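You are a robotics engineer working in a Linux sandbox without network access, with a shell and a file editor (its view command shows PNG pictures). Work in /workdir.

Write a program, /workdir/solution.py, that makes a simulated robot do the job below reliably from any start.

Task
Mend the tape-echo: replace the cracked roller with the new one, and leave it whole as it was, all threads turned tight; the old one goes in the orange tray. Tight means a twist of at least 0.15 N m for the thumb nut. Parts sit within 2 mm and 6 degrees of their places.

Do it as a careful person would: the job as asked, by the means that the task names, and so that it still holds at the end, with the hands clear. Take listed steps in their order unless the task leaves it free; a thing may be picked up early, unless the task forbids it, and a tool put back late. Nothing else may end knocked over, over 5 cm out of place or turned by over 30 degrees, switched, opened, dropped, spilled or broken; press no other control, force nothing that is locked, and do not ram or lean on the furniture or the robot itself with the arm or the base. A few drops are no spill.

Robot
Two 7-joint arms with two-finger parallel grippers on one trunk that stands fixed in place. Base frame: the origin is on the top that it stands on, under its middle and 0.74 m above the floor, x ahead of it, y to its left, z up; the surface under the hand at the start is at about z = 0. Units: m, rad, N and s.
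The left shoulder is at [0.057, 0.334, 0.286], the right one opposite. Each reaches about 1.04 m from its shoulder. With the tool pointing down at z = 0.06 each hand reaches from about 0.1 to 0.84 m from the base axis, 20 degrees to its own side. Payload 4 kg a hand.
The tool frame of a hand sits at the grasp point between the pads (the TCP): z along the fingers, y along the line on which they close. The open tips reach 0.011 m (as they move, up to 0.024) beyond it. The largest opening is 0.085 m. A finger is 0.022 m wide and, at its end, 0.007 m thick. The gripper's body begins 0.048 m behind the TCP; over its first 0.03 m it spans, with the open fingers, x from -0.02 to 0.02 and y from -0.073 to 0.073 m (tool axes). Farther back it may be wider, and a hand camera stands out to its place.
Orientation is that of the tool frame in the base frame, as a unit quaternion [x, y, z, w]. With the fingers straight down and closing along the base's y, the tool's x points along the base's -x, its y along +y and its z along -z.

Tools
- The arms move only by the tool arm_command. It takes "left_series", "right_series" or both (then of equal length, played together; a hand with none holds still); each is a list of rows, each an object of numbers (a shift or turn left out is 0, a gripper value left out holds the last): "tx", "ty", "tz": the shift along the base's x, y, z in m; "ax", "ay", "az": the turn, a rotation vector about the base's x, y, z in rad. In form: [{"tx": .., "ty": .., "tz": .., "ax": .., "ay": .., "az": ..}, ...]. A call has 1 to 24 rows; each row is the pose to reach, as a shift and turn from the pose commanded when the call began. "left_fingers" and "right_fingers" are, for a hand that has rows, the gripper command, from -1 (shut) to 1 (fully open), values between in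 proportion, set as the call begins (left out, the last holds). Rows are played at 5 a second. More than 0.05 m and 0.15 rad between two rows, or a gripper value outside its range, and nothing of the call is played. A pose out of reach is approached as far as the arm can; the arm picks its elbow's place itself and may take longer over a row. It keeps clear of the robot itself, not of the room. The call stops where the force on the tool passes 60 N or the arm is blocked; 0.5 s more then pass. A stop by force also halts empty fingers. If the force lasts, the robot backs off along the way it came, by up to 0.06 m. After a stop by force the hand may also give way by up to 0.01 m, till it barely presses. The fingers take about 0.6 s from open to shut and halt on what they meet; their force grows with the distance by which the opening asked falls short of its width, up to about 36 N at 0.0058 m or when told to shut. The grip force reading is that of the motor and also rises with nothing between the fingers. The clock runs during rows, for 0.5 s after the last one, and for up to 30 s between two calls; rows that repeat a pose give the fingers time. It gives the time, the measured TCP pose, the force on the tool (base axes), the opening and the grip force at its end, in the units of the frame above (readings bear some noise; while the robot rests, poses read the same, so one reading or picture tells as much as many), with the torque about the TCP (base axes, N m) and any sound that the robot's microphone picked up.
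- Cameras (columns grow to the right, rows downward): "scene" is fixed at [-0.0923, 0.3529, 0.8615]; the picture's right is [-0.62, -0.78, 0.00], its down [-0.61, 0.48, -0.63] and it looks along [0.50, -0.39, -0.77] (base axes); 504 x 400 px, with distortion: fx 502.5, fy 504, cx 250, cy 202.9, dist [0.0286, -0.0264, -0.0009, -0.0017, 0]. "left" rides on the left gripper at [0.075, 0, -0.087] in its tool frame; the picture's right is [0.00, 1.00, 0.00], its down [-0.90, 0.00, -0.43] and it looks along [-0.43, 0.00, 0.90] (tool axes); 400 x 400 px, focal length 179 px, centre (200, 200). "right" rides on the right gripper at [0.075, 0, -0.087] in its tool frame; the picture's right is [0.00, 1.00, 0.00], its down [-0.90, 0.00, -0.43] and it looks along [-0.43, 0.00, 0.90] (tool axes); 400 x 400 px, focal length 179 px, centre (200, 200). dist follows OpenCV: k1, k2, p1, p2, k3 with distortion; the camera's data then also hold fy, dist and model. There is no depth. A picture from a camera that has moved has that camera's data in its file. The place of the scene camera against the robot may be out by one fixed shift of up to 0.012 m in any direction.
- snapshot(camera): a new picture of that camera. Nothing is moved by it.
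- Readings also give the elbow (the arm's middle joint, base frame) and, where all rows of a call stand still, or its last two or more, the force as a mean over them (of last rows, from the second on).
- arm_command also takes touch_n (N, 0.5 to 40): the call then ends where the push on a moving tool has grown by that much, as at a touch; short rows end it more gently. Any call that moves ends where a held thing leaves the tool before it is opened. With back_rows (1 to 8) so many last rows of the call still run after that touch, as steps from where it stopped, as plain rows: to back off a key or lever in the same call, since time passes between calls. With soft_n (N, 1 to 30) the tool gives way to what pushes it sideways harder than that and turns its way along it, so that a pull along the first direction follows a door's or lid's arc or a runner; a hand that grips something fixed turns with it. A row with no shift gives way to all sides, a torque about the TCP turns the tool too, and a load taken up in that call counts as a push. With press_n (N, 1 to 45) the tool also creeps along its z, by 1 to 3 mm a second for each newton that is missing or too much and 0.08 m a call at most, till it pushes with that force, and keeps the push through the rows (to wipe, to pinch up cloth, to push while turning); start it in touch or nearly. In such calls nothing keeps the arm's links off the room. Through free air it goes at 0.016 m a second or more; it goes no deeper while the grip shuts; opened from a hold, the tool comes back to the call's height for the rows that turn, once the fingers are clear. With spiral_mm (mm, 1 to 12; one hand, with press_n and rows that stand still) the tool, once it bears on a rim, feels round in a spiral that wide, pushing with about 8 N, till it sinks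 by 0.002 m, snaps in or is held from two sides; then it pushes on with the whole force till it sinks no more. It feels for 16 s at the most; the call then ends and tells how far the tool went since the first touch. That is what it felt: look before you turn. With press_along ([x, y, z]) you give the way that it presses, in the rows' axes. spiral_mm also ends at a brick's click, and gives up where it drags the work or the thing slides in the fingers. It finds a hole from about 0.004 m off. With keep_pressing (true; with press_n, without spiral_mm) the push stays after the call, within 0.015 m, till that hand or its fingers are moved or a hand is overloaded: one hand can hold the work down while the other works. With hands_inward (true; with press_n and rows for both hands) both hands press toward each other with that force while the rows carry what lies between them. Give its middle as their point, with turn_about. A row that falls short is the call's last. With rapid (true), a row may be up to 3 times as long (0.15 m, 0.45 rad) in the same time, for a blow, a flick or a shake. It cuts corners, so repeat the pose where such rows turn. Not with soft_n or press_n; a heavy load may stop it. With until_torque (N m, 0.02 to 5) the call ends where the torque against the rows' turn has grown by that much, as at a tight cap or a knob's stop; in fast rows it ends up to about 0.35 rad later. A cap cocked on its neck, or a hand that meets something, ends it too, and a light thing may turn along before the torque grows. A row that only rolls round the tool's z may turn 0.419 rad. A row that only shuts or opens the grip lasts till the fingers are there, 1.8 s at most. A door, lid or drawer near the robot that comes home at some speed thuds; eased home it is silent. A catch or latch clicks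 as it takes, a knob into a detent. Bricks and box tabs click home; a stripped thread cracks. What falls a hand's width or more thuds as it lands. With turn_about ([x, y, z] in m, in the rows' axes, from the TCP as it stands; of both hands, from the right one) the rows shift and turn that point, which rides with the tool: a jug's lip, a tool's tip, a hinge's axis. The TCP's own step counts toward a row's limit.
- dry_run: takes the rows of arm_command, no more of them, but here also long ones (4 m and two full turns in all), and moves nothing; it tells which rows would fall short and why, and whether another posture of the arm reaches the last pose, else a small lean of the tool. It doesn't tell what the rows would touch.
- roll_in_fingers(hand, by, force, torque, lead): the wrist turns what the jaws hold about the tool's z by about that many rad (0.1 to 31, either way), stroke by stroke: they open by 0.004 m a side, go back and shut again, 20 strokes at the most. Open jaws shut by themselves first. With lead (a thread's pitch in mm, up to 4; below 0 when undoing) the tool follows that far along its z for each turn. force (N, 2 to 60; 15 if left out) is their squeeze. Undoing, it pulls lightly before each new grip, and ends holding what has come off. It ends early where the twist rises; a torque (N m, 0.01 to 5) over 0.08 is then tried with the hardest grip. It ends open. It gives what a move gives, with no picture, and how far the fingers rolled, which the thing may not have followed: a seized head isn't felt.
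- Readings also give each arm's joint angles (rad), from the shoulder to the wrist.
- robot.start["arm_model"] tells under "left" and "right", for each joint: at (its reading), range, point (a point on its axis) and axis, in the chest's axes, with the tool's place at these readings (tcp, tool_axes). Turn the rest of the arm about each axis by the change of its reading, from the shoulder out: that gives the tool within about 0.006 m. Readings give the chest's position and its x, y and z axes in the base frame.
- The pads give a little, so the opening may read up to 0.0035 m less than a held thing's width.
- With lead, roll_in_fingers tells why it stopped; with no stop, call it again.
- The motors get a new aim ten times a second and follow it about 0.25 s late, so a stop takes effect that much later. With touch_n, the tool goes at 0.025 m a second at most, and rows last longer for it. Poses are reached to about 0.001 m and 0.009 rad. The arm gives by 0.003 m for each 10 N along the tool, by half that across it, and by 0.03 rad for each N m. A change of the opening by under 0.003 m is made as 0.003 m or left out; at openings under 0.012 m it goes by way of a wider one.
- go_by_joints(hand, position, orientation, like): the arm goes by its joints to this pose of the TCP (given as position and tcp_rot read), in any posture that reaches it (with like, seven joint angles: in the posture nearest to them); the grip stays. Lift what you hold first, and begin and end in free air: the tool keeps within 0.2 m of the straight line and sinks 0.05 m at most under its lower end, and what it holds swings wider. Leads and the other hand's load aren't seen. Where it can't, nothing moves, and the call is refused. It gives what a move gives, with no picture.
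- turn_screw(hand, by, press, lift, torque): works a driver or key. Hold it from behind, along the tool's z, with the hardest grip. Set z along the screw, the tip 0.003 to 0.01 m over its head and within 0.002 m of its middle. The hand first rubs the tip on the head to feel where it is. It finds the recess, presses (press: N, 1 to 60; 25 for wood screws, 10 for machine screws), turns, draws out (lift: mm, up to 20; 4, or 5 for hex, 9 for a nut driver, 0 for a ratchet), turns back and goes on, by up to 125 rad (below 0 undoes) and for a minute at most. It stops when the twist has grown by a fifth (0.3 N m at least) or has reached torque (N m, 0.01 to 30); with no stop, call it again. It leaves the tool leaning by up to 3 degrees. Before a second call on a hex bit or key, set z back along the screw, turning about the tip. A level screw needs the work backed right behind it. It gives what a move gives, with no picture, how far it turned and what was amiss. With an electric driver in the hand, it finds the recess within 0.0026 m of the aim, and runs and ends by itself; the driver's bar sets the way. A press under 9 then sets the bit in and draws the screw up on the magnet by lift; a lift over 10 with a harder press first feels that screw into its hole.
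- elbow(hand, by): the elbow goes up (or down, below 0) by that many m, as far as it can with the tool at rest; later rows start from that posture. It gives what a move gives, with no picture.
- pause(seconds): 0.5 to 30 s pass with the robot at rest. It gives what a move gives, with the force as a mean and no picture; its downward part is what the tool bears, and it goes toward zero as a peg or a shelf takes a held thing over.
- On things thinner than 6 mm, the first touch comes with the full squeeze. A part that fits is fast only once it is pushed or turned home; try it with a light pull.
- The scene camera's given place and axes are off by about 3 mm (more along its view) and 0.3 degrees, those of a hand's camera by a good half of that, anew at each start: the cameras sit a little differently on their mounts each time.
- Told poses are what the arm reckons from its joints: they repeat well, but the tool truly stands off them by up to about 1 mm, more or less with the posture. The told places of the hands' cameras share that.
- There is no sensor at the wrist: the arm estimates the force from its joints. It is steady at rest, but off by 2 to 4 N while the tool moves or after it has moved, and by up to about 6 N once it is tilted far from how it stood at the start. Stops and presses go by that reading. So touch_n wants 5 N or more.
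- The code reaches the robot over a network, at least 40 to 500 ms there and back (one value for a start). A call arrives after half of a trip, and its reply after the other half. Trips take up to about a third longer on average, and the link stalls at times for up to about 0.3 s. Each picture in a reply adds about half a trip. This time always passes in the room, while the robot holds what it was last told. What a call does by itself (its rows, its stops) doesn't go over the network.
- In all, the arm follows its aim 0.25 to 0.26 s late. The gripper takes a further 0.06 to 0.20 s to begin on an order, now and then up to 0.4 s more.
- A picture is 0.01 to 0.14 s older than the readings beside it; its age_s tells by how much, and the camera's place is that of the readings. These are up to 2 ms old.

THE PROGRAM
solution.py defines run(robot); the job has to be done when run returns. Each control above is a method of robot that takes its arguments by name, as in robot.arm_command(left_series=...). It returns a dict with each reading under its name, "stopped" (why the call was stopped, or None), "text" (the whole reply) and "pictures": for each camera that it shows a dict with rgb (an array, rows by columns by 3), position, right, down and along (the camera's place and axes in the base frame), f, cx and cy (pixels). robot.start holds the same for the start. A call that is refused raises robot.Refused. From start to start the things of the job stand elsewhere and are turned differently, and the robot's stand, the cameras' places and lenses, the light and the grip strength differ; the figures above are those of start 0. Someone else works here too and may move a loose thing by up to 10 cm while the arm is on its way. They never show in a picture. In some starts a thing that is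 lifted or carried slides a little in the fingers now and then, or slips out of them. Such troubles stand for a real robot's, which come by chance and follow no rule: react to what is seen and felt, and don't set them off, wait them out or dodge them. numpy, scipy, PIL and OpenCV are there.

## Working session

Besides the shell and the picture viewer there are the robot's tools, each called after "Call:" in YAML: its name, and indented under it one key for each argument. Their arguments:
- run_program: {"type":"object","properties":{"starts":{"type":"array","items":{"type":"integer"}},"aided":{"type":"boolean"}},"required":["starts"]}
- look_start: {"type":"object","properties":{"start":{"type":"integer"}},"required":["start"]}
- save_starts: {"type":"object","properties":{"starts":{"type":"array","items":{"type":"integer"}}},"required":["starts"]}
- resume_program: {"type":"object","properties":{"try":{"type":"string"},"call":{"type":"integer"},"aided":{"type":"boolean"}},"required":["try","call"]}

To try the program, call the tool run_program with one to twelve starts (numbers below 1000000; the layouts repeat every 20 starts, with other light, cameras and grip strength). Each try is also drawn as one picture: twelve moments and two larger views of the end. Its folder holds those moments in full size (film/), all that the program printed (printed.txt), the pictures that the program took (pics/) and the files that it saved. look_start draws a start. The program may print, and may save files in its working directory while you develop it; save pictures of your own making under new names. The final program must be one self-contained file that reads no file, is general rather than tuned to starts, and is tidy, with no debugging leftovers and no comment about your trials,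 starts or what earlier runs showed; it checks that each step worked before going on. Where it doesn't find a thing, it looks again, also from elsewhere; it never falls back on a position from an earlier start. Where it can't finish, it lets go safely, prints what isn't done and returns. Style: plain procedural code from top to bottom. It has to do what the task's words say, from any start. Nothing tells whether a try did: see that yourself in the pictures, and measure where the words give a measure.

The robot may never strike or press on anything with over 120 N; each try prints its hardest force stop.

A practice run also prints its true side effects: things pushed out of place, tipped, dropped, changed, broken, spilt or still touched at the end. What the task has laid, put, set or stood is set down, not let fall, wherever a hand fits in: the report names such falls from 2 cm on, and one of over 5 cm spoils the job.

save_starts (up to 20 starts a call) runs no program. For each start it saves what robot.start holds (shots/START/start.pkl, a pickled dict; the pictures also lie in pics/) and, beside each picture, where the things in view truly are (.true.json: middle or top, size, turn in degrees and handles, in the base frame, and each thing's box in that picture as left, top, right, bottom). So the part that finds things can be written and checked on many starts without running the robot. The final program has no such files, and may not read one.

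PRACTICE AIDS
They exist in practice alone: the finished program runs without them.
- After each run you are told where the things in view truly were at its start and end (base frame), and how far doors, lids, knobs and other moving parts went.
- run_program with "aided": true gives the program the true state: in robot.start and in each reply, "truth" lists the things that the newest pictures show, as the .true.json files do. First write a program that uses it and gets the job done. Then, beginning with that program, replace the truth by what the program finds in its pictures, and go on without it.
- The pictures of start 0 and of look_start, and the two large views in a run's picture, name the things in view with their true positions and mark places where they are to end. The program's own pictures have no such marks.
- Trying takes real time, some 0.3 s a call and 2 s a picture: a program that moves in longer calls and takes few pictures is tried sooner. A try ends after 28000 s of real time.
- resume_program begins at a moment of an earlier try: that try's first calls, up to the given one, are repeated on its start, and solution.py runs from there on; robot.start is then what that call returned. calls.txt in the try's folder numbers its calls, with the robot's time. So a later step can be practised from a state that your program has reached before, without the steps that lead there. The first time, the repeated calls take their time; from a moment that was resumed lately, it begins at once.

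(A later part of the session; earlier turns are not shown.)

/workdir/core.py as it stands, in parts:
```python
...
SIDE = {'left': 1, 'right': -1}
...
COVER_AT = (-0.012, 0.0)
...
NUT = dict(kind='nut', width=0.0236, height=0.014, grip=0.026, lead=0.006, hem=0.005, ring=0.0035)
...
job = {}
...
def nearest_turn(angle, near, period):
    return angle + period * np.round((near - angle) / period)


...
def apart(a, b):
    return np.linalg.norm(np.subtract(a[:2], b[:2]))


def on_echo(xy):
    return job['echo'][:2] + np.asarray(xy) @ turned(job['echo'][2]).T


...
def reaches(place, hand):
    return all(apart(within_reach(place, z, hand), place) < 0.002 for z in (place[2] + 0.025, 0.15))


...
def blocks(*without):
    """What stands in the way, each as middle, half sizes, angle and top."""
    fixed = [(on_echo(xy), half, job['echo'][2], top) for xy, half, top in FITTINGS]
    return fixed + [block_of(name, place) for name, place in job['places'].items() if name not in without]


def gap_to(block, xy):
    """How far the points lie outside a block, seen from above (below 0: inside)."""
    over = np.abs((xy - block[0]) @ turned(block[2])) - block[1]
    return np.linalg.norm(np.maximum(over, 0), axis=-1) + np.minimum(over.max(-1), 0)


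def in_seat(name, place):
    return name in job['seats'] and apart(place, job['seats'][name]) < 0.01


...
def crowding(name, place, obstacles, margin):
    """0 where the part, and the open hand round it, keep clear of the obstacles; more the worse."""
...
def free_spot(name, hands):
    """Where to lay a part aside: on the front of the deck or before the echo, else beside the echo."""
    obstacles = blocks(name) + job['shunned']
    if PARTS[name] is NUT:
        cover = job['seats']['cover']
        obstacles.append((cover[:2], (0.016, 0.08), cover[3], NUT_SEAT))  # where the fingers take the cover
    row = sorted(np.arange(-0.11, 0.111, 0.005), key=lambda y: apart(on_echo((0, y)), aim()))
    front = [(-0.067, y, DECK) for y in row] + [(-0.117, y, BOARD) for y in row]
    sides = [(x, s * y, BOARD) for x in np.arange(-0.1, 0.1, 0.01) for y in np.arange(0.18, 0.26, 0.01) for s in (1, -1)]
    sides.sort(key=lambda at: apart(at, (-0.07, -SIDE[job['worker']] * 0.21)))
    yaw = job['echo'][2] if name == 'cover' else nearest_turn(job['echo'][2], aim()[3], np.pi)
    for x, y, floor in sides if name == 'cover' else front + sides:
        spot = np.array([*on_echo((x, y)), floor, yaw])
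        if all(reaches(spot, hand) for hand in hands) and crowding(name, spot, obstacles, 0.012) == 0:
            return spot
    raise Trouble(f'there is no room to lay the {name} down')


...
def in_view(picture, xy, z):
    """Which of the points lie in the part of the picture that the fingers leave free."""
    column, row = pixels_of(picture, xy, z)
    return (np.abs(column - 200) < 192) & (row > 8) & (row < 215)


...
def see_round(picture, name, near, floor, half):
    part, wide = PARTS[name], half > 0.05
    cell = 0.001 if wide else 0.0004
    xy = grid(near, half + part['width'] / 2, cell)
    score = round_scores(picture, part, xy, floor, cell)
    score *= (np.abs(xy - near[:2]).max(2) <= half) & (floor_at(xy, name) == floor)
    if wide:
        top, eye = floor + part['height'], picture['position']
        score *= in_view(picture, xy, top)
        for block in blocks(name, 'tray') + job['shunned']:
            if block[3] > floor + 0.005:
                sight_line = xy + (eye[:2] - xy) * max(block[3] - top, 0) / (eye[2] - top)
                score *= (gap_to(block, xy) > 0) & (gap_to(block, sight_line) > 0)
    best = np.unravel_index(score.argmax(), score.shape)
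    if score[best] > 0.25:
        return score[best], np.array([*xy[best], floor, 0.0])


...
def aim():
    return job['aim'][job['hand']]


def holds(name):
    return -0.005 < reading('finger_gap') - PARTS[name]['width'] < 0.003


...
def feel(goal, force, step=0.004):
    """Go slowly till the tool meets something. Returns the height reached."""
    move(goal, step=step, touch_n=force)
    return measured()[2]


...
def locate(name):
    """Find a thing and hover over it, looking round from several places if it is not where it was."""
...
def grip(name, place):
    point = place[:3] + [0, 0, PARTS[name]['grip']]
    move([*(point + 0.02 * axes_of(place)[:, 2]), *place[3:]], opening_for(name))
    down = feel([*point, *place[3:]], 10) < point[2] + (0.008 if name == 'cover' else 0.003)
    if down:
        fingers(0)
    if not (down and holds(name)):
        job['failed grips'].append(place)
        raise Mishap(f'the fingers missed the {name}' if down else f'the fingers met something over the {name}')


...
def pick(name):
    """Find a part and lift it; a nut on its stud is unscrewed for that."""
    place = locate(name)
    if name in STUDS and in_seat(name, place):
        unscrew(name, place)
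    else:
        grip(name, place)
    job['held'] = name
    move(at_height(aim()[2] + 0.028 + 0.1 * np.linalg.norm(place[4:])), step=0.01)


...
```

```bash
cd /workdir; sed -n 800,1100p core.py; cat dev.py; cat mk.py; cat x3.py; cat lg.sh
```

```text
            place = scan(picture, name)
            if place is not None:
                job['places'].setdefault(name, place)
    job['worker'] = 'left' if cover[1] > 0 else 'right'
    job['hand'] = 'right' if cover[1] > 0 else 'left'
    park()
    job['hand'] = job['worker']


def calibrate():
    """Look at the cover from three sides: that tells where it is, and how the camera really sits."""
    hand, cover = job['hand'], job['places']['cover']
    z = COVER_SEAT + PARTS['cover']['height']
    pictures = []
    for quarter in (2, 1, 0):
        travel(cover, 0.16, job['echo'][2] + SIDE[hand] * quarter * np.pi / 2, WIDE)
        pictures.append(look())
    error = np.zeros(3)
    for _ in range(3):
        middles, angles, scales, matches = zip(*[fit_stripes(corrected(p, error), cover, z, 0.015) for p in pictures])
        if min(matches) < 0.7:
            raise Mishap('the cover cannot be made out from close by')
        system = np.vstack([np.hstack([np.eye(2), -turned(heading(p))]) for p in pictures])
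        solution = np.linalg.lstsq(system, np.ravel(middles), rcond=None)[0]
        error += [*solution[2:], (pictures[0]['position'][2] - z) * (2 / (scales[0] + scales[2]) - 1)]
    job['camera error'][hand] = error
    note_seats(np.array([*solution[:2], COVER_SEAT, np.mean(angles)]))
    for name in STUDS:
        note_nut(name, NUT_SEAT)


def note_seats(cover):
    """From the place of the seated cover, work out where every part belongs."""
    set_echo(cover)
    seats, angle = job['seats'], job['echo'][2]
    seats['cover'] = job['places']['cover'] = np.append(cover[:3], angle + SIDE[job['worker']] * np.pi / 2)
    for name, stud in STUDS.items():
        seats[name] = np.array([*on_echo(stud), THREAD_START, angle])
    for name, floor in STACK.items():
        seats[name] = job['places'][name] = np.array([*on_echo(SPINDLE), floor, angle + SPINDLE_YAW])
    seats['new roller'] = seats['old roller']


def measure_again():
    cover = close_in('cover', job['seats']['cover'])
    if cover is None:
        raise Mishap('the cover is not on the echo')
    note_seats(cover)


def put_in_tray(name):
    tray = locate('tray')
    lay(np.append([*tray[:2], tray[2] + 0.004], tray[3]))
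    if apart(locate(name), locate('tray')) > 0.035:
        raise Mishap(f'the {name} is not in the tray')


def lower_onto_pin(name, seat, force):
    """Bring the held part down over its pin, feeling for the hole if it lands on the pin's end."""
    part = PARTS[name]
    level = seat[2] + part['grip']
    travel(seat, level + part['lead'] + 0.01, seat[3])
    if feel([*seat[:2], level - 0.008, seat[3]], force) > level + 0.0015:
        move(aim(), press_n=9, spiral_mm=5)
    if measured()[2] > level + part['lead'] - 0.002:
        raise Mishap(f'the {name} does not go onto its pin')


def check_seated(name):
    seat = np.append(measured()[:2], job['seats'][name][2:])
    release(seat)
    place = close_in(name, seat)
    if place is None or place[2] != seat[2] or apart(place, seat) > 0.005:
        raise Mishap(f'the {name} is not in its seat')
    job['places'][name] = place


def check_down(name):
    """Touch the top of a seated part with the shut fingers: its height tells that it is right down."""
    top = job['seats'][name][2] + PARTS[name]['height'] + TIPS
    move(at_height(top + 0.02))
    fingers(0)
    rise = feel(at_height(top - 0.008), 6) - top
    move(at_height(top + 0.02))
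    if abs(rise) > 0.0025:
        if name in STUDS:
            note_nut(name, NUT_SEAT + rise)
        raise Mishap(f'the {name} is not right down')


def put_on_spindle(name):
    lower_onto_pin(name, job['seats'][name], 13)
    check_seated(name)


def press_cap_on(name):
    seat = job['seats'][name]
    level = seat[2] + PARTS[name]['grip']
    travel(seat, level + 0.014, seat[3])
    feel([*seat[:2], level - 0.012, seat[3]], 20, step=0.002)
    if 'snap' not in job['reading']['text']:
        move(aim(), press_n=20, spiral_mm=5)
    if 'snap' not in job['reading']['text']:
        raise Mishap('the cap did not snap home')
    check_seated(name)


def wriggle(shift):
    """Shift the held cover along its length and turn it to and fro, pressing lightly, for its holes to find the studs."""
    hand, (x, y) = job['hand'], shift * turned(aim()[3])[:, 0]
    turns = np.radians(np.interp(np.arange(1, 18), [0, 4, 12, 16], [0, 2.4, -2.4, 0]))
    rows = [{'tx': x, 'ty': y, 'az': turn} for turn in turns.tolist()]
    job['reading'] = job['robot'].arm_command(press_n=6, **{hand + '_series': rows})
    job['aim'][hand] = np.array([aim()[0] + x, aim()[1] + y, measured()[2] - 0.002, aim()[3]])


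def put_cover_on(name):
    seat, part = job['seats'][name], PARTS[name]
    level = seat[2] + part['grip']
    travel(seat, level + part['lead'] + 0.012, seat[3])
    for shift in (0, 0.0015, -0.003, 0.0045, -0.006, 0.003):
        if feel(at_height(level - 0.008), 7) < level + part['lead'] / 2:
            break
        wriggle(shift)
    else:
        raise Mishap('the cover does not go over the studs')
    check_seated(name)
    check_down(name)


def start_nut(name):
    low, high = stroke_ends()
    lower_onto_pin(name, np.append(job['seats'][name][:3], high), 7)
    move(at_height(aim()[2] - 0.0015))
    job['held'] = None
    note_nut(name, THREAD_START)
    stroke(name, low)
    move(at_height(aim()[2] + 0.001))
    if comes_off():
        job['held'] = name
        note_nut(name, THREAD_START)
        raise Mishap(f'the {name} did not catch its thread')


def tighten(name):
    low, high = stroke_ends()
    for _ in range(10):
        to_go = (job['seats'][name][2] - NUT_SEAT) / PITCH * 2 * np.pi
        if to_go > 0.5:
            swing(name, high)
            stroke(name, max(low, high - to_go))
    swing(name, (low + high) / 2)
    for _ in range(3):
        job['reading'] = job['robot'].roll_in_fingers(hand=job['hand'], by=10, torque=TIGHT, lead=PITCH * 1000)
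        job['aim'][job['hand']] = measured()
        if 'torque asked' in (job['reading']['stopped'] or ''):
            return
    raise Mishap(f'the {name} does not get tight')


def screw_on(name):
    start_nut(name)
    tighten(name)
    check_down(name)


def hands_clear():
    if job['held']:
        feel(at_height(0.02), 7, step=0.02)
        job['held'] = None
    fingers(reading('finger_gap') + 0.012)
    move(at_height(max(aim()[2], 0.25)))


STEPS = [
    ('spread the arms', spread_arms),
    ('find the echo', find_echo),
    ('measure the echo', calibrate),
    ('take the left nut off', bring, 'left nut', lay_aside),
    ('take the right nut off', bring, 'right nut', lay_aside),
    ('measure the echo again', measure_again),
    ('take the cover off', bring, 'cover', lay_aside),
    ('take the cap off', bring, 'cap', lay_aside),
    ('take the spacer off', bring, 'spacer', lay_aside),
    ('put the cracked roller in the tray', bring, 'old roller', put_in_tray),
    ('put the new roller on', bring, 'new roller', put_on_spindle),
    ('put the spacer back', bring, 'spacer', put_on_spindle),
    ('press the cap on', bring, 'cap', press_cap_on),
    ('put the cover back', bring, 'cover', put_cover_on),
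    ('screw the left nut on', bring, 'left nut', screw_on),
    ('screw the right nut on', bring, 'right nut', screw_on),
]


def persist(step, arguments):
    """Do a step; after a mishap, get clear and begin it again."""
    for attempt in range(7):
        try:
            if attempt:
                recover()
            return step(*arguments)
        except Mishap as mishap:
            print(f'Mishap: {mishap}.')
    raise Trouble('too many attempts went wrong')


def run(robot):
    job.clear()
    job.update({'robot': robot, 'reading': robot.start, 'hand': 'left', 'held': None, 'aim': {}, 'places': {},
                'seats': {}, 'shunned': [], 'failed grips': [], 'doubtful': set(),
                'camera error': {hand: np.zeros(3) for hand in SIDE}})
    for index, (_, step, *arguments) in enumerate(STEPS):
        try:
            persist(step, arguments)
        except (Trouble, robot.Refused) as trouble:
            print(f'Stopped: {trouble}. Not done:', ', '.join(rest[0] for rest in STEPS[index:]) + '.')
            break
    else:
        print('The echo is mended.')
    try:
        hands_clear()
    except (Mishap, robot.Refused) as trouble:
        print(f'The hand could not be drawn back: {trouble}.')


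# ================================================================ DEV WRAPPER
import pickle, time, traceback
RESUME = None
STOP_AFTER = None
MAX_CALLS, MAX_CLOCK = 900, 1500
D = dict(n=0, k=0, truth=None, t0=None, last=None, errs=[])
TRUE = {'left nut': 'thumb nut', 'right nut': 'thumb nut', 'old roller': 'cracked roller', 'new roller': 'new roller',
        'spacer': 'brass spacer', 'cap': 'spindle cap', 'cover': 'head cover', 'tray': 'scrap tray'}


def log(*a):
    with open('log.txt', 'a') as f:
        print(*a, file=f)


class Proxy:
    def __init__(s, robot):
        s.robot, s.start, s.Refused = robot, robot.start, robot.Refused
        D['t0'] = robot.start['clock']; D['last'] = robot.start; D['truth'] = robot.start.get('truth')

    def __getattr__(s, k):
        def call(**kw):
            D['n'] += 1
            if D['n'] > MAX_CALLS or D['last']['clock'] - D['t0'] > MAX_CLOCK:
                raise SystemExit('budget')
            try:
                r = getattr(s.robot, k)(**kw)
            except s.Refused as e:
                log(f"{D['n']} REFUSED {k} {e} {kw}")
                raise
            if 'truth' in r:
                D['truth'] = r['truth']
            if k == 'snapshot':
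                D['k'] += 1
                return r
            D['last'] = r
            h = job['hand']
            skip = ('left_', 'right_', 'chest', 'clock', 'left joints', 'right joints')
            extra = [l for l in r['text'].split('\n') if not l.startswith(skip)]
            m = measured_of(r, h)
            opts = {a: (round(b, 2) if isinstance(b, float) else b) for a, b in kw.items() if 'series' not in a and a != 'hand'}
            n = len(kw.get(h + '_series', []))
            z = Rotation.from_quat(r[h + '_tcp_rot']).apply([0, 0, 1])
            log(f"{D['n']} [{r['clock']:.1f}|{time.time() % 1e4:.0f}] {k[:4]} {h[0]} n{n} {np.round(m[:3], 4).tolist()} y={np.degrees(m[3]):.1f} l={np.degrees(np.hypot(z[0], z[1])):.1f}"
                f" F={r[h + '_force']} g={r[h + '_finger_gap']} ff={r[h + '_finger_force']} {opts or ''} {extra or ''}")
            return r
        return call


def measured_of(r, h):
    x, y, _ = Rotation.from_quat(r[h + '_tcp_rot']).apply([-1, 0, 0])
    return np.append(r[h + '_position'], nearest_turn(np.arctan2(y, x), SIDE[h] * (2.0 - r[h + '_joint angles'][6]), 2 * np.pi))


_look, _see, _see_round, _run = look, see, see_round, run


def look():
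    p = _look()
    state = {k: v for k, v in job.items() if k not in ('robot', 'reading')}
    ok, jpg = cv2.imencode('.png', np.asarray(p['rgb'])[..., ::-1])
    pickle.dump((p, D['truth'], dict(job=state, step=D.get('step'), clock=D['last']['clock'])), open(f"s{D['k']:03d}.pkl", 'wb'))
    return p


def see_round(*a):
    hit = _see_round(*a)
    D.setdefault('scores', []).append(None if hit is None else round(float(hit[0]), 2))
    return hit


def see(picture, name, near, half):
    t = time.process_time(); D['scores'] = []
    place = _see(picture, name, near, half)
    true = [x for x in D['truth'] or [] if x['name'] == TRUE[name]]
    ref = near if place is None else place
    true = min(true, key=lambda x: apart(x['centre'], ref), default=None)
    err = None if true is None or place is None else np.round((place[:2] - true['centre'][:2]) * 1000, 1).tolist()
    log(f"   SEE s{D['k']:03d} {name} half={half:.3f} -> {None if place is None else np.round(place, 4).tolist()} {D['scores']} err={err}"
        f" true={true and (true['centre'], true['tilt'])} {time.process_time() - t:.1f}s")
    return place


def wrap(index, label, step):
    def go(*a):
        D['step'] = label
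        state = {k: v for k, v in job.items() if k not in ('robot', 'reading')}
        if index not in D.setdefault('seen', set()):
            pickle.dump((D['n'], state), open(f'state{index:02d}.pk', 'wb'))
        D['seen'].add(index)
        log(f"=== {index} {label} (after call {D['n']})")
        if STOP_AFTER is not None and index > STOP_AFTER:
            raise Trouble('dev stop')
        step(*a)
    return go


_print = print
def print(*a, **k):
    if 'file' not in k:
        log('PRINT', *a)
    _print(*a, **k)


def run(robot):
    STEPS[:] = [(s[0], wrap(i, s[0], s[1]), *s[2:]) for i, s in enumerate(STEPS)]
    if RESUME:
        def restore():
            job.update(pickle.loads(RESUME[1]))
        STEPS[:] = [('restore', restore)] + STEPS[RESUME[0]:]
    try:
        _run(Proxy(robot))
    except Exception:
        print(traceback.format_exc())
    print('calls', D['n'], 'clock', D['last']['clock'])
"""mk.py [stop=N] [resume=RUN:INDEX] [extra=file]"""
import sys, pickle, glob
a = dict(x.split('=') for x in sys.argv[1:])
dev = open('dev.py').read()
if 'stop' in a: dev = dev.replace('STOP_AFTER = None', f"STOP_AFTER = {a['stop']}")
if 'resume' in a:
    run, i = a['resume'].split(':')
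    n, st = pickle.load(open(glob.glob(f'runs/{run}*/state{int(i):02d}.pk')[0], 'rb'))
    dev = dev.replace('RESUME = None', f"RESUME = ({i}, {pickle.dumps(st)!r})")
    print('resume after own call', n)
src = open('core.py').read() + dev + (open(a['extra']).read() if 'extra' in a else '')
compile(src, 'solution.py', 'exec')
open('solution.py', 'w').write(src)


# ---- fault injection: let go of the held part at a random row of a carry
HAZARD = {'left nut': 0.12, 'right nut': 0.12, 'cover': 0.0, 'cap': 0.08, 'spacer': 0.08, 'old roller': 0.05, 'new roller': 0.07}
COVER_HAZARD = 0.05
MAX_CALLS, MAX_CLOCK = 800, 1700
_getattr = Proxy.__getattr__
KEYS = ('tx', 'ty', 'tz', 'ax', 'ay', 'az')

def inject(s, k):
    call = _getattr(s, k)
    if k != 'arm_command':
        return call
    def go(**kw):
        if 'rng' not in D:
            D['rng'] = np.random.default_rng(int(np.asarray(s.start['pictures']['left']['rgb']).sum())); D['dropped'] = set()
        name, h = job['held'], job['hand']
        rows = kw.get(h + '_series')
        if not name or D.get('step') in D['dropped'] or 'touch_n' in kw or 'press_n' in kw or h + '_fingers' in kw:
            return call(**kw)
        A = np.array([[r.get(q, 0) for q in KEYS] for r in rows])
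        p = COVER_HAZARD if name == 'cover' else HAZARD[name]
        if np.abs(A[-1]).max() < 0.003 or abs(A[-1,3])+abs(A[-1,4]) > 0.05 or np.hypot(*measured_lean()) > 0.1 or D['rng'].random() > 1 - (1 - p) ** len(rows):
            return call(**kw)
        D['dropped'].add(D['step'])
        u = D['rng'].uniform(0.05, 0.9); n = len(rows)
        mk = lambda v, m: [dict(zip(KEYS, (v * (i + 1) / m).tolist())) for i in range(m)]
        opt = {'rapid': True} if kw.get('rapid') else {}
        call(**{h + '_series': mk(A[-1] * u, int(np.ceil(n * u)))}, **opt)
        v = min(1 - u, 2 / n)
        log('DROP', name, D['step'], np.round(D['last'][h + '_position'], 3), 'echo', job['echo'].round(3))
        call(**{h + '_series': mk(A[-1] * v, 2), h + '_fingers': min(1, 2 * (PARTS[name]['width'] + 0.006) / WIDE - 1)}, **opt)
        r = dict(call(**{h + '_series': [{}] * 3, h + '_fingers': -1 if name != 'cover' else -0.2}))
        for cam in ('scene', h):
            T = s.robot.snapshot(camera=cam).get('truth') or []
            log('   LANDED', cam, [(t['name'], np.round(np.subtract(t['centre'], [*job['echo'][:2], 0]), 3).tolist(), t['tilt'], t['yaw']) for t in T if t['name'] == TRUE[name]])
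        r['stopped'] = 'the held thing left the tool'
        return r
    return go
Proxy.__getattr__ = inject

def persist(step, arguments):
    for attempt in range(5):
        try:
            if attempt:
                recover()
            return step(*arguments)
        except Mishap as mishap:
            print(f'Mishap: {mishap}.')
            if 'not found' in str(mishap): break
        except Trouble as trouble:
            print(f'Trouble: {trouble}.'); break
    print('GAVE UP', D['step'])
    if 'cover' in D['step'] or 'echo' in D['step']: raise Trouble('cover')
    job['held'] or move(at_height(0.2))
    recover()
    D.setdefault('lost', set()).add(arguments[0])

_bring = bring
def bring(name, deliver):
    if name not in D.get('lost', ()): _bring(name, deliver)
STEPS[:] = [tuple(bring if x is _bring else x for x in s) for s in STEPS]
STEPS[:] = STEPS[:7] + STEPS[13:]
#!/bin/bash
# lg.sh RUN from to
awk -v a="$2" -v b="$3" '/^===/{p=($2>=a && $2<=b)} p' runs/$1/log.txt | sed "s/|[0-9]*\]/]/; s/arm_ //; s/'[a-z]*_fingers'/f/; s/'rapid': True/R/; s/half=[0-9.]* //; s/the commanded pose is now the measured one/CMD=MEAS/; s/, /,/g" | cut -c1-${4:-260}
```

```bash
cd /workdir; ls runs | tail -15; grep -l "l=5[0-9]\.\|l=6[0-9]\." runs/017*/log.txt; f=$(grep -l "l=5[0-9]\.\|l=6[0-9]\." runs/017*/log.txt | head -1); grep -n -B6 -A8 -m1 "l=5[0-9]\.\|l=6[0-9]\." $f | cut -c1-330; for f in $(grep -l "l=5[0-9]\.\|l=6[0-9]\." runs/017*/log.txt); do echo $f; grep -o " l=[2-9][0-9]\.[0-9]" $f | tr -d '\n'; echo; done
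```

```text
016_start52
016_start53
016_start54
017_start20
017_start21
017_start22
017_start23
017_start24
017_start25
017_start27
017_start28
017_start29
017_start31
017_start33
017_start36
runs/017_start21/log.txt
runs/017_start29/log.txt
runs/017_start33/log.txt
runs/017_start36/log.txt
230-212 [404.3|8454] arm_ r n2 [0.2622, -0.0006, 0.1238] y=-60.0 l=0.3 F=[1.2, -1.7, 1.3] g=0.0357 ff=0.1 {'right_fingers': -0.16} 
231-213 [405.2|8455] arm_ r n1 [0.2624, -0.001, 0.154] y=-60.0 l=0.0 F=[1.0, -0.6, 1.0] g=0.0357 ff=0.1  
232-214 [406.7|8457] arm_ r n4 [0.2593, 0.0063, 0.1443] y=-60.5 l=23.9 F=[-0.3, 0.0, 1.9] g=0.0357 ff=0.0 {'right_fingers': -0.16} 
233-215 [408.6|8459] arm_ r n6 [0.259, 0.0064, 0.1236] y=-60.1 l=24.5 F=[0.0, 0.4, 2.0] g=0.0357 ff=0.1 {'touch_n': 7} 
234-216 [409.9|8462] arm_ r n2 [0.259, 0.0065, 0.1246] y=-59.7 l=24.5 F=[-0.2, 1.0, 4.7] g=0.0237 ff=32.4 {'right_fingers': -1.0} 
235-217 [411.2|8465] arm_ r n3 [0.2586, 0.006, 0.1493] y=-59.8 l=24.5 F=[0.1, -0.5, 0.6] g=0.0237 ff=32.7  
236:218 [414.3|8470] arm_ r n12 [0.2738, -0.019, 0.1349] y=-59.4 l=52.2 F=[1.6, -2.1, 0.2] g=0.0237 ff=32.4  
237-219 [416.3|8474] arm_ r n6 [0.273, -0.0182, 0.1195] y=-59.3 l=51.9 F=[1.9, -2.5, 3.0] g=0.0237 ff=32.7 {'touch_n': 7} ["stopped in row 6 (right hand): the force on the tool changed by as much as was asked; the commanded pose now lies on the row's line, as far along as the tool got"]
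238-220 [417.8|8478] arm_ r n2 [0.273, -0.0182, 0.1194] y=-59.4 l=52.0 F=[1.7, -2.8, 2.0] g=0.0357 ff=0.0 {'right_fingers': -0.16} 
239-221 [418.7|8480] arm_ r n1 [0.2733, -0.019, 0.1503] y=-59.8 l=51.9 F=[0.9, -3.0, 1.0] g=0.0357 ff=0.0  
240-222 [422.0|8484] arm_ r n12 [0.2588, 0.0053, 0.1649] y=-60.5 l=24.1 F=[0.3, -0.9, 0.9] g=0.0357 ff=0.0  
241-223 [422.9|8485] arm_ r n1 [0.2569, 0.0084, 0.1444] y=-60.3 l=24.3 F=[1.3, -0.1, 1.6] g=0.0357 ff=0.1 {'right_fingers': -0.16} 
242-224 [424.6|8487] arm_ r n5 [0.2567, 0.0087, 0.1246] y=-60.0 l=24.1 F=[0.0, -0.4, 2.0] g=0.0357 ff=0.1 {'touch_n': 7} 
243-225 [426.1|8490] arm_ r n2 [0.2569, 0.0086, 0.1253] y=-60.1 l=24.2 F=[-0.2, -0.8, 2.0] g=0.0231 ff=32.8 {'right_fingers': -1.0} 
244-226 [427.2|8492] arm_ r n2 [0.2572, 0.0094, 0.1425] y=-59.9 l=24.2 F=[-0.7, -1.0, -0.3] g=0.0231 ff=33.2  
runs/017_start21/log.txt
 l=23.9 l=24.5 l=24.5 l=24.5 l=52.2 l=51.9 l=52.0 l=51.9 l=24.1 l=24.3 l=24.1 l=24.2 l=24.2 l=51.9 l=51.9 l=51.9 l=51.8 l=23.8
runs/017_start29/log.txt
 l=24.4 l=24.2 l=24.2 l=24.2 l=51.9 l=51.9 l=51.9 l=51.9 l=24.0 l=24.3 l=24.4 l=24.4 l=24.3 l=52.0 l=51.9 l=51.9 l=52.0 l=24.3
runs/017_start33/log.txt
 l=24.1 l=24.5 l=24.4 l=24.4 l=52.1 l=51.8 l=51.8 l=51.9 l=23.9 l=24.4 l=24.5 l=24.1 l=24.2 l=51.9 l=52.0 l=52.1 l=51.8 l=24.0 l=24.1 l=24.1 l=24.3 l=24.3 l=51.9 l=52.0 l=52.0 l=51.7 l=23.9 l=24.4 l=23.9 l=23.9 l=24.4 l=52.0 l=52.0 l=52.0 l=51.7 l=24.1
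runs/017_start36/log.txt
 l=24.6 l=24.1 l=24.2 l=24.0 l=51.8 l=52.0 l=52.0 l=51.9 l=24.2 l=24.2 l=24.3 l=24.3 l=24.3 l=51.9 l=52.1 l=52.1 l=51.8 l=23.9 l=24.3 l=24.3 l=24.3 l=24.3 l=52.0 l=51.9 l=51.9 l=51.9 l=24.1 l=24.3 l=24.2 l=24.2 l=24.2 l=52.0 l=52.0 l=52.0 l=51.8 l=23.7
```

```bash
cd /workdir; cp core.py core_v3.py; cat > ed2.py <<'EOF'
s = open('core.py').read()
def rep(a, b):
    global s
    assert s.count(a) == 1, (s.count(a), a)
    s = s.replace(a, b)

rep('''    if wide:
        top, eye = floor + part['height'], picture['position']
        score *= in_view(picture, xy, top)
        for block in blocks(name, 'tray') + job['shunned']:
            if block[3] > floor + 0.005:
                sight_line = xy + (eye[:2] - xy) * max(block[3] - top, 0) / (eye[2] - top)
                score *= (gap_to(block, xy) > 0) & (gap_to(block, sight_line) > 0)
''', '''    top, eye = floor + part['height'], picture['position']
    if wide:
        score *= in_view(picture, xy, top)
    for block in blocks(name, 'tray') + job['shunned']:
        if block[3] > floor + 0.005 and (wide or not in_seat(name, near)):
            score *= gap_to(block, xy) > 0.004
            if wide:
                score *= gap_to(block, xy + (eye[:2] - xy) * max(block[3] - top, 0) / (eye[2] - top)) > 0
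''')
rep('''def holds(name):
    return -0.005 < reading''', '''def holds(name, slack=0.005):
    return -slack < reading''')
rep("    if not (down and holds(name)):", "    if not (down and holds(name, slack=0.0016)):")
rep('''    sides.sort(key=lambda at: apart(at, (-0.07, -SIDE[job['worker']] * 0.21)))
    yaw = job['echo'][2] if name == 'cover' else nearest_turn(job['echo'][2], aim()[3], np.pi)
    for x, y, floor in sides if name == 'cover' else front + sides:
        spot = np.array([*on_echo((x, y)), floor, yaw])
        if all(reaches(spot, hand) for hand in hands) and crowding(name, spot, obstacles, 0.012) == 0:
            return spot
''', '''    sides.sort(key=lambda at: apart(at, (COVER_AT[0], -SIDE[job['worker']] * 0.25)))
    for turn in (np.pi / 2, 0) if name == 'cover' else (0,):
        yaw = nearest_turn(job['echo'][2] + turn, aim()[3], np.pi)
        for x, y, floor in sides if name == 'cover' else front + sides:
            spot = np.array([*on_echo((x, y)), floor, yaw])
            if all(reaches(spot, hand) for hand in hands) and crowding(name, spot, obstacles, 0.012) == 0:
                return spot
''')
rep('''    place = locate(name)
    feel([*place[:2], place[2] + NUT['grip'] + 0.009, place[3]], 10)
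''', '''    place = locate(name)
    if in_seat(name, place):
        return False
    feel([*place[:2], place[2] + NUT['grip'] + 0.008, place[3]], 10)
''')
open('core.py', 'w').write(s)
EOF
python3 ed2.py; sed -i "s/l={np.degrees(np.hypot(z\[0\], z\[1\])):.1f}/l={np.degrees(np.arcsin(min(1, np.hypot(z[0], z[1])))):.1f}/" dev.py; python3 mk.py; cat mock2.py | head -80; time python3 mock2.py 0 | tail -5
```

```text
"""Kinematic fake with true places instead of vision: checks control flow, reach and row limits."""
import sys, pickle, json, os, numpy as np, importlib.util, tempfile
from scipy.spatial.transform import Rotation as Rot
class Refused(Exception): pass
W = {'thumb nut': .024, 'new roller': .028, 'cracked roller': .028, 'brass spacer': .018, 'spindle cap': .0155, 'head cover': .056}
class Mock:
    Refused = Refused
    def __init__(s, k):
        s.start = pickle.load(open(f'/workdir/shots/{k}/start.pkl', 'rb'))
        s.T = json.load(open(f'/workdir/shots/{k}/pics/000_scene.true.json'))['things']
        s.st = dict(s.start); s.st['text'] = ''; s.st['stopped'] = None; s.n = 0
        s.st['left_joint angles'] = list(s.st['left_joint angles']); s.st['right_joint angles'] = list(s.st['right_joint angles'])
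        e = [t for t in s.T if t['name'] == 'tape echo'][0]['centre']; s.e = np.array(e[:2]).round(3)
        g = lambda n: np.array([t for t in s.T if t['name'] == n][0]['centre'][:2])
        try: nr = g('new roller')
        except IndexError: nr = s.e + [0.1, 0.18]
        sp = s.e + [-.0185, -.045]
        s.P = {'cover': [*(s.e + [-.012, 0]), .06, np.pi / 2], 'left nut': [*(s.e + [-.012, .082]), .098, 0], 'right nut': [*(s.e + [-.012, -.082]), .098, 0],
               'tray': [*(s.e + [.095, -.225]), .009, 0], 'new roller': [*nr, .009, 0], 'old roller': [*sp, .064, 0], 'spacer': [*sp, .076, 0], 'cap': [*sp, .082, 0]}
        s.P = {k: np.array(v, float) for k, v in s.P.items()}; s.held = None; s.thread = {'left nut': 38.2, 'right nut': 38.2}
    def arm_command(s, **kw):
        s.n += 1; s.st = dict(s.st); n = 0; s.st['stopped'] = None; s.st['text'] = ''
        for h, sg in (('left', 1), ('right', -1)):
            rows = kw.get(h + '_series')
            if not rows: continue
            n = len(rows); assert 1 <= n <= 24
            A = np.array([[0] * 6] + [[r.get(k, 0) for k in ('tx', 'ty', 'tz', 'ax', 'ay', 'az')] for r in rows]); D = np.diff(A, axis=0)
            mm = 3 if kw.get('rapid') else 1
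            for d in D:
                assert np.linalg.norm(d[:3]) <= 0.05 * mm, d
                assert np.linalg.norm(d[3:]) <= 0.15 * mm or (np.linalg.norm(d[:5]) < 0.001 and abs(d[5]) <= 0.419), d
            p0 = np.array(s.st[h + '_position']); p = p0 + A[-1, :3]
            if h + '_fingers' in kw:
                f = kw[h + '_fingers']; assert -1 <= f <= 1
                gap = (f + 1) / 2 * 0.085
                if gap > 0:
                    if s.held: s.P[s.held][2] = p0[2] - m.PARTS[s.held]['grip']
                    s.held = None
                else:
                    c = [k for k in s.P if k != 'tray' and np.hypot(*(s.P[k][:2] - p0[:2])) < 0.005 and abs(s.P[k][2] + m.PARTS[k]['grip'] - p0[2]) < 0.0035]
                    s.held = c[0] if c else None
                    if s.held: gap = m.PARTS[s.held]['width'] - 0.0004
                s.st[h + '_finger_gap'] = gap
            if s.held in s.thread and s.P[s.held][2] < 0.1045 and s.P[s.held][2] > 0.09 and abs(s.P[s.held][0] - s.e[0] + .012) < 0.002 and np.hypot(*A[-1, :2]) < 0.002:
                s.thread[s.held] = max(0, s.thread[s.held] - A[-1, 5])
                if s.thread[s.held] > 0: p[2] = 0.104 - s.thread[s.held] / 6283 + 0.026; s.st['stopped'] = 'touch' if 'touch_n' in kw else None
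            if 'touch_n' in kw and s.held:
                fl = float(m.floor_at(p[:2], s.held))
                for k, v in m.job['seats'].items():
                    if k == s.held and np.hypot(*(v[:2] - p[:2])) < 0.003: fl = 0.104 if 'nut' in k else v[2]
                if p[2] < fl + m.PARTS[s.held]['grip'] and A[-1, 2] < 0: p[2] = fl + m.PARTS[s.held]['grip']; s.st['stopped'] = 'touch'; s.st['text'] = 'snap'
            if 'touch_n' in kw and not s.held and s.st[h + '_finger_gap'] == 0 and p[2] < 0.136: p[2] = 0.136 if abs(p[1] - s.e[1]) > 0.05 else 0.122; s.st['stopped'] = 'touch'
            s.st[h + '_position'] = list(p)
            if s.held: s.P[s.held] = np.array([p[0], p[1], p[2] - m.PARTS[s.held]['grip'], s.P[s.held][3] + A[-1, 5]])
            for u in np.linspace(0.1, 1, 10):
                d = np.linalg.norm(p0 + u * (p - p0) + [0, 0, 0.31] - np.array([0.057, 0.334 * sg, 0.286]))
                if not 0.265 < d < 0.71: print('!!!! REACH', s.n, h, p.round(3), round(d, 3), u); break
            s.st[h + '_tcp_rot'] = list((Rot.from_rotvec(A[-1, 3:]) * Rot.from_quat(s.st[h + '_tcp_rot'])).as_quat())
            q = list(s.st[h + '_joint angles']); q[6] = round(q[6] - sg * A[-1, 5], 3); s.st[h + '_joint angles'] = q
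        s.st['clock'] += 0.7 + 0.2 * n
        return s.st
    def go_by_joints(s, hand, position, orientation, like):
        s.st = dict(s.st); s.st[hand + '_position'] = position; s.st[hand + '_tcp_rot'] = orientation; s.st[hand + '_joint angles'] = like; return s.st
    def roll_in_fingers(s, hand, **k):
        s.st = dict(s.st); s.st['stopped'] = 'the twist at the wrist rose to the torque asked for'; s.st['clock'] += 11; s.st[hand + '_finger_gap'] = 0.032
        p = s.st[hand + '_position']; s.st[hand + '_position'] = [p[0], p[1], 0.124]; s.held = None
        for k in s.thread:
            if np.hypot(*(s.P[k][:2] - p[:2])) < 0.003: s.P[k][2] = 0.098
        return s.st
    def snapshot(s, camera):
        p = dict(s.start['pictures'][camera]); R = Rot.from_quat(s.st[camera + '_tcp_rot'])
        p.update(position=np.array(s.st[camera + '_position']) + R.apply([.075, 0, -.087]), right=R.apply([0, 1, 0]), down=R.apply([-.9, 0, -.43]), along=R.apply([-.43, 0, .9]))
        return dict(pictures={camera: p}, stopped=None, text='')
spec = importlib.util.spec_from_file_location('sol', '/workdir/solution.py'); m = importlib.util.module_from_spec(spec); spec.loader.exec_module(m)
os.chdir(tempfile.mkdtemp())
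r = Mock(int(sys.argv[1]))
def see(picture, name, near, half):
    p = r.P[name].copy()
    if np.abs(p[:2] - near[:2]).max() < half: 
        p[2] = m.floor_at(p[:2], name); return p
The echo is mended.
calls 312 clock 497.09999999999906
real	0m2.392s
user	0m1.700s
sys	0m0.237s
```

```bash
cd /workdir; sed -n 80,120p mock2.py; for k in $(seq 0 19); do echo -n "$k: "; python3 mock2.py $k v 2>&1 | awk '/^=== 6/{p=1} /^=== 7/{p=0} /REACH|Mishap|Stopped|Traceback/{print} p&&/touch_n/{l=$0} END{print l}' | cut -c1-150; done
```

```text
        p[2] = m.floor_at(p[:2], name); return p
m._see = see
m.see_cover = lambda *a: (1, r.P['cover'].copy())
m.fit_stripes = lambda p, *a: (r.P['cover'][:2] + p['position'][:2] * 0, np.pi / 2, 1, 1)
m.run(r)
if len(sys.argv) > 2: print(open('log.txt').read())
0: 89 [166.4|364] arm_ l n7 [0.265, -0.23, 0.045] y=90.0 l=0.0 F=[0.0, 0.0, 0.0] g=0.055600000000000004 ff=0.0 {'touch_n': 7} ['snap']
1: 89 [168.6|365] arm_ r n7 [0.265, 0.22, 0.045] y=-90.0 l=0.0 F=[0.0, 0.0, 0.0] g=0.055600000000000004 ff=0.1 {'touch_n': 7} ['snap']
2: 91 [167.5|366] arm_ l n7 [0.265, -0.13, 0.045] y=90.0 l=0.0 F=[0.0, 0.0, 0.0] g=0.055600000000000004 ff=0.0 {'touch_n': 7} ['snap']
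3: 91 [167.5|368] arm_ l n7 [0.265, -0.18, 0.045] y=90.0 l=0.0 F=[0.0, 0.0, 0.0] g=0.055600000000000004 ff=0.1 {'touch_n': 7} ['snap']
4: 91 [167.3|369] arm_ l n7 [0.315, -0.18, 0.045] y=90.0 l=0.0 F=[0.0, 0.0, 0.0] g=0.055600000000000004 ff=0.0 {'touch_n': 7} ['snap']
5: 89 [166.2|371] arm_ l n7 [0.265, -0.23, 0.045] y=90.0 l=0.0 F=[0.0, 0.0, 0.0] g=0.055600000000000004 ff=0.1 {'touch_n': 7} ['snap']
6: 89 [166.0|372] arm_ l n7 [0.315, -0.18, 0.045] y=90.0 l=0.0 F=[0.0, 0.0, 0.0] g=0.055600000000000004 ff=0.0 {'touch_n': 7} ['snap']
7: 89 [166.0|373] arm_ l n7 [0.315, -0.18, 0.045] y=90.0 l=0.0 F=[0.0, 0.0, 0.0] g=0.055600000000000004 ff=0.1 {'touch_n': 7} ['snap']
8: 91 [170.7|375] arm_ r n7 [0.265, 0.17, 0.045] y=-90.0 l=0.0 F=[0.0, 0.0, 0.0] g=0.055600000000000004 ff=0.0 {'touch_n': 7} ['snap']
9: 89 [166.0|376] arm_ l n7 [0.265, -0.23, 0.045] y=90.0 l=0.0 F=[0.0, 0.0, 0.0] g=0.055600000000000004 ff=0.0 {'touch_n': 7} ['snap']
10: 89 [166.2|377] arm_ l n7 [0.315, -0.18, 0.045] y=90.0 l=0.0 F=[0.0, 0.0, 0.0] g=0.055600000000000004 ff=0.0 {'touch_n': 7} ['snap']
11: 91 [169.9|379] arm_ r n7 [0.315, 0.17, 0.045] y=-90.0 l=0.0 F=[0.0, 0.0, 0.0] g=0.055600000000000004 ff=0.1 {'touch_n': 7} ['snap']
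12: 91 [167.5|380] arm_ l n7 [0.315, -0.18, 0.045] y=90.0 l=0.0 F=[0.0, 0.0, 0.0] g=0.055600000000000004 ff=0.1 {'touch_n': 7} ['snap']
13: 89 [166.2|381] arm_ l n7 [0.265, -0.23, 0.045] y=90.0 l=0.0 F=[0.0, 0.0, 0.0] g=0.055600000000000004 ff=0.0 {'touch_n': 7} ['snap']
14: 91 [167.5|383] arm_ l n7 [0.315, -0.18, 0.045] y=90.0 l=0.0 F=[0.0, 0.0, 0.0] g=0.055600000000000004 ff=0.1 {'touch_n': 7} ['snap']
15: 89 [166.4|384] arm_ l n7 [0.265, -0.23, 0.045] y=90.0 l=0.0 F=[0.0, 0.0, 0.0] g=0.055600000000000004 ff=0.0 {'touch_n': 7} ['snap']
16: 89 [168.8|385] arm_ r n7 [0.315, 0.22, 0.045] y=-90.0 l=0.0 F=[0.0, 0.0, 0.0] g=0.055600000000000004 ff=0.0 {'touch_n': 7} ['snap']
17: 91 [167.3|387] arm_ l n7 [0.315, -0.18, 0.045] y=90.0 l=0.0 F=[0.0, 0.0, 0.0] g=0.055600000000000004 ff=0.1 {'touch_n': 7} ['snap']
18: 89 [166.0|388] arm_ l n7 [0.315, -0.23, 0.045] y=90.0 l=0.0 F=[0.0, 0.0, 0.0] g=0.055600000000000004 ff=0.2 {'touch_n': 7} ['snap']
19: 89 [166.0|389] arm_ l n7 [0.315, -0.23, 0.045] y=90.0 l=0.0 F=[0.0, 0.0, 0.0] g=0.055600000000000004 ff=0.1 {'touch_n': 7} ['snap']
```

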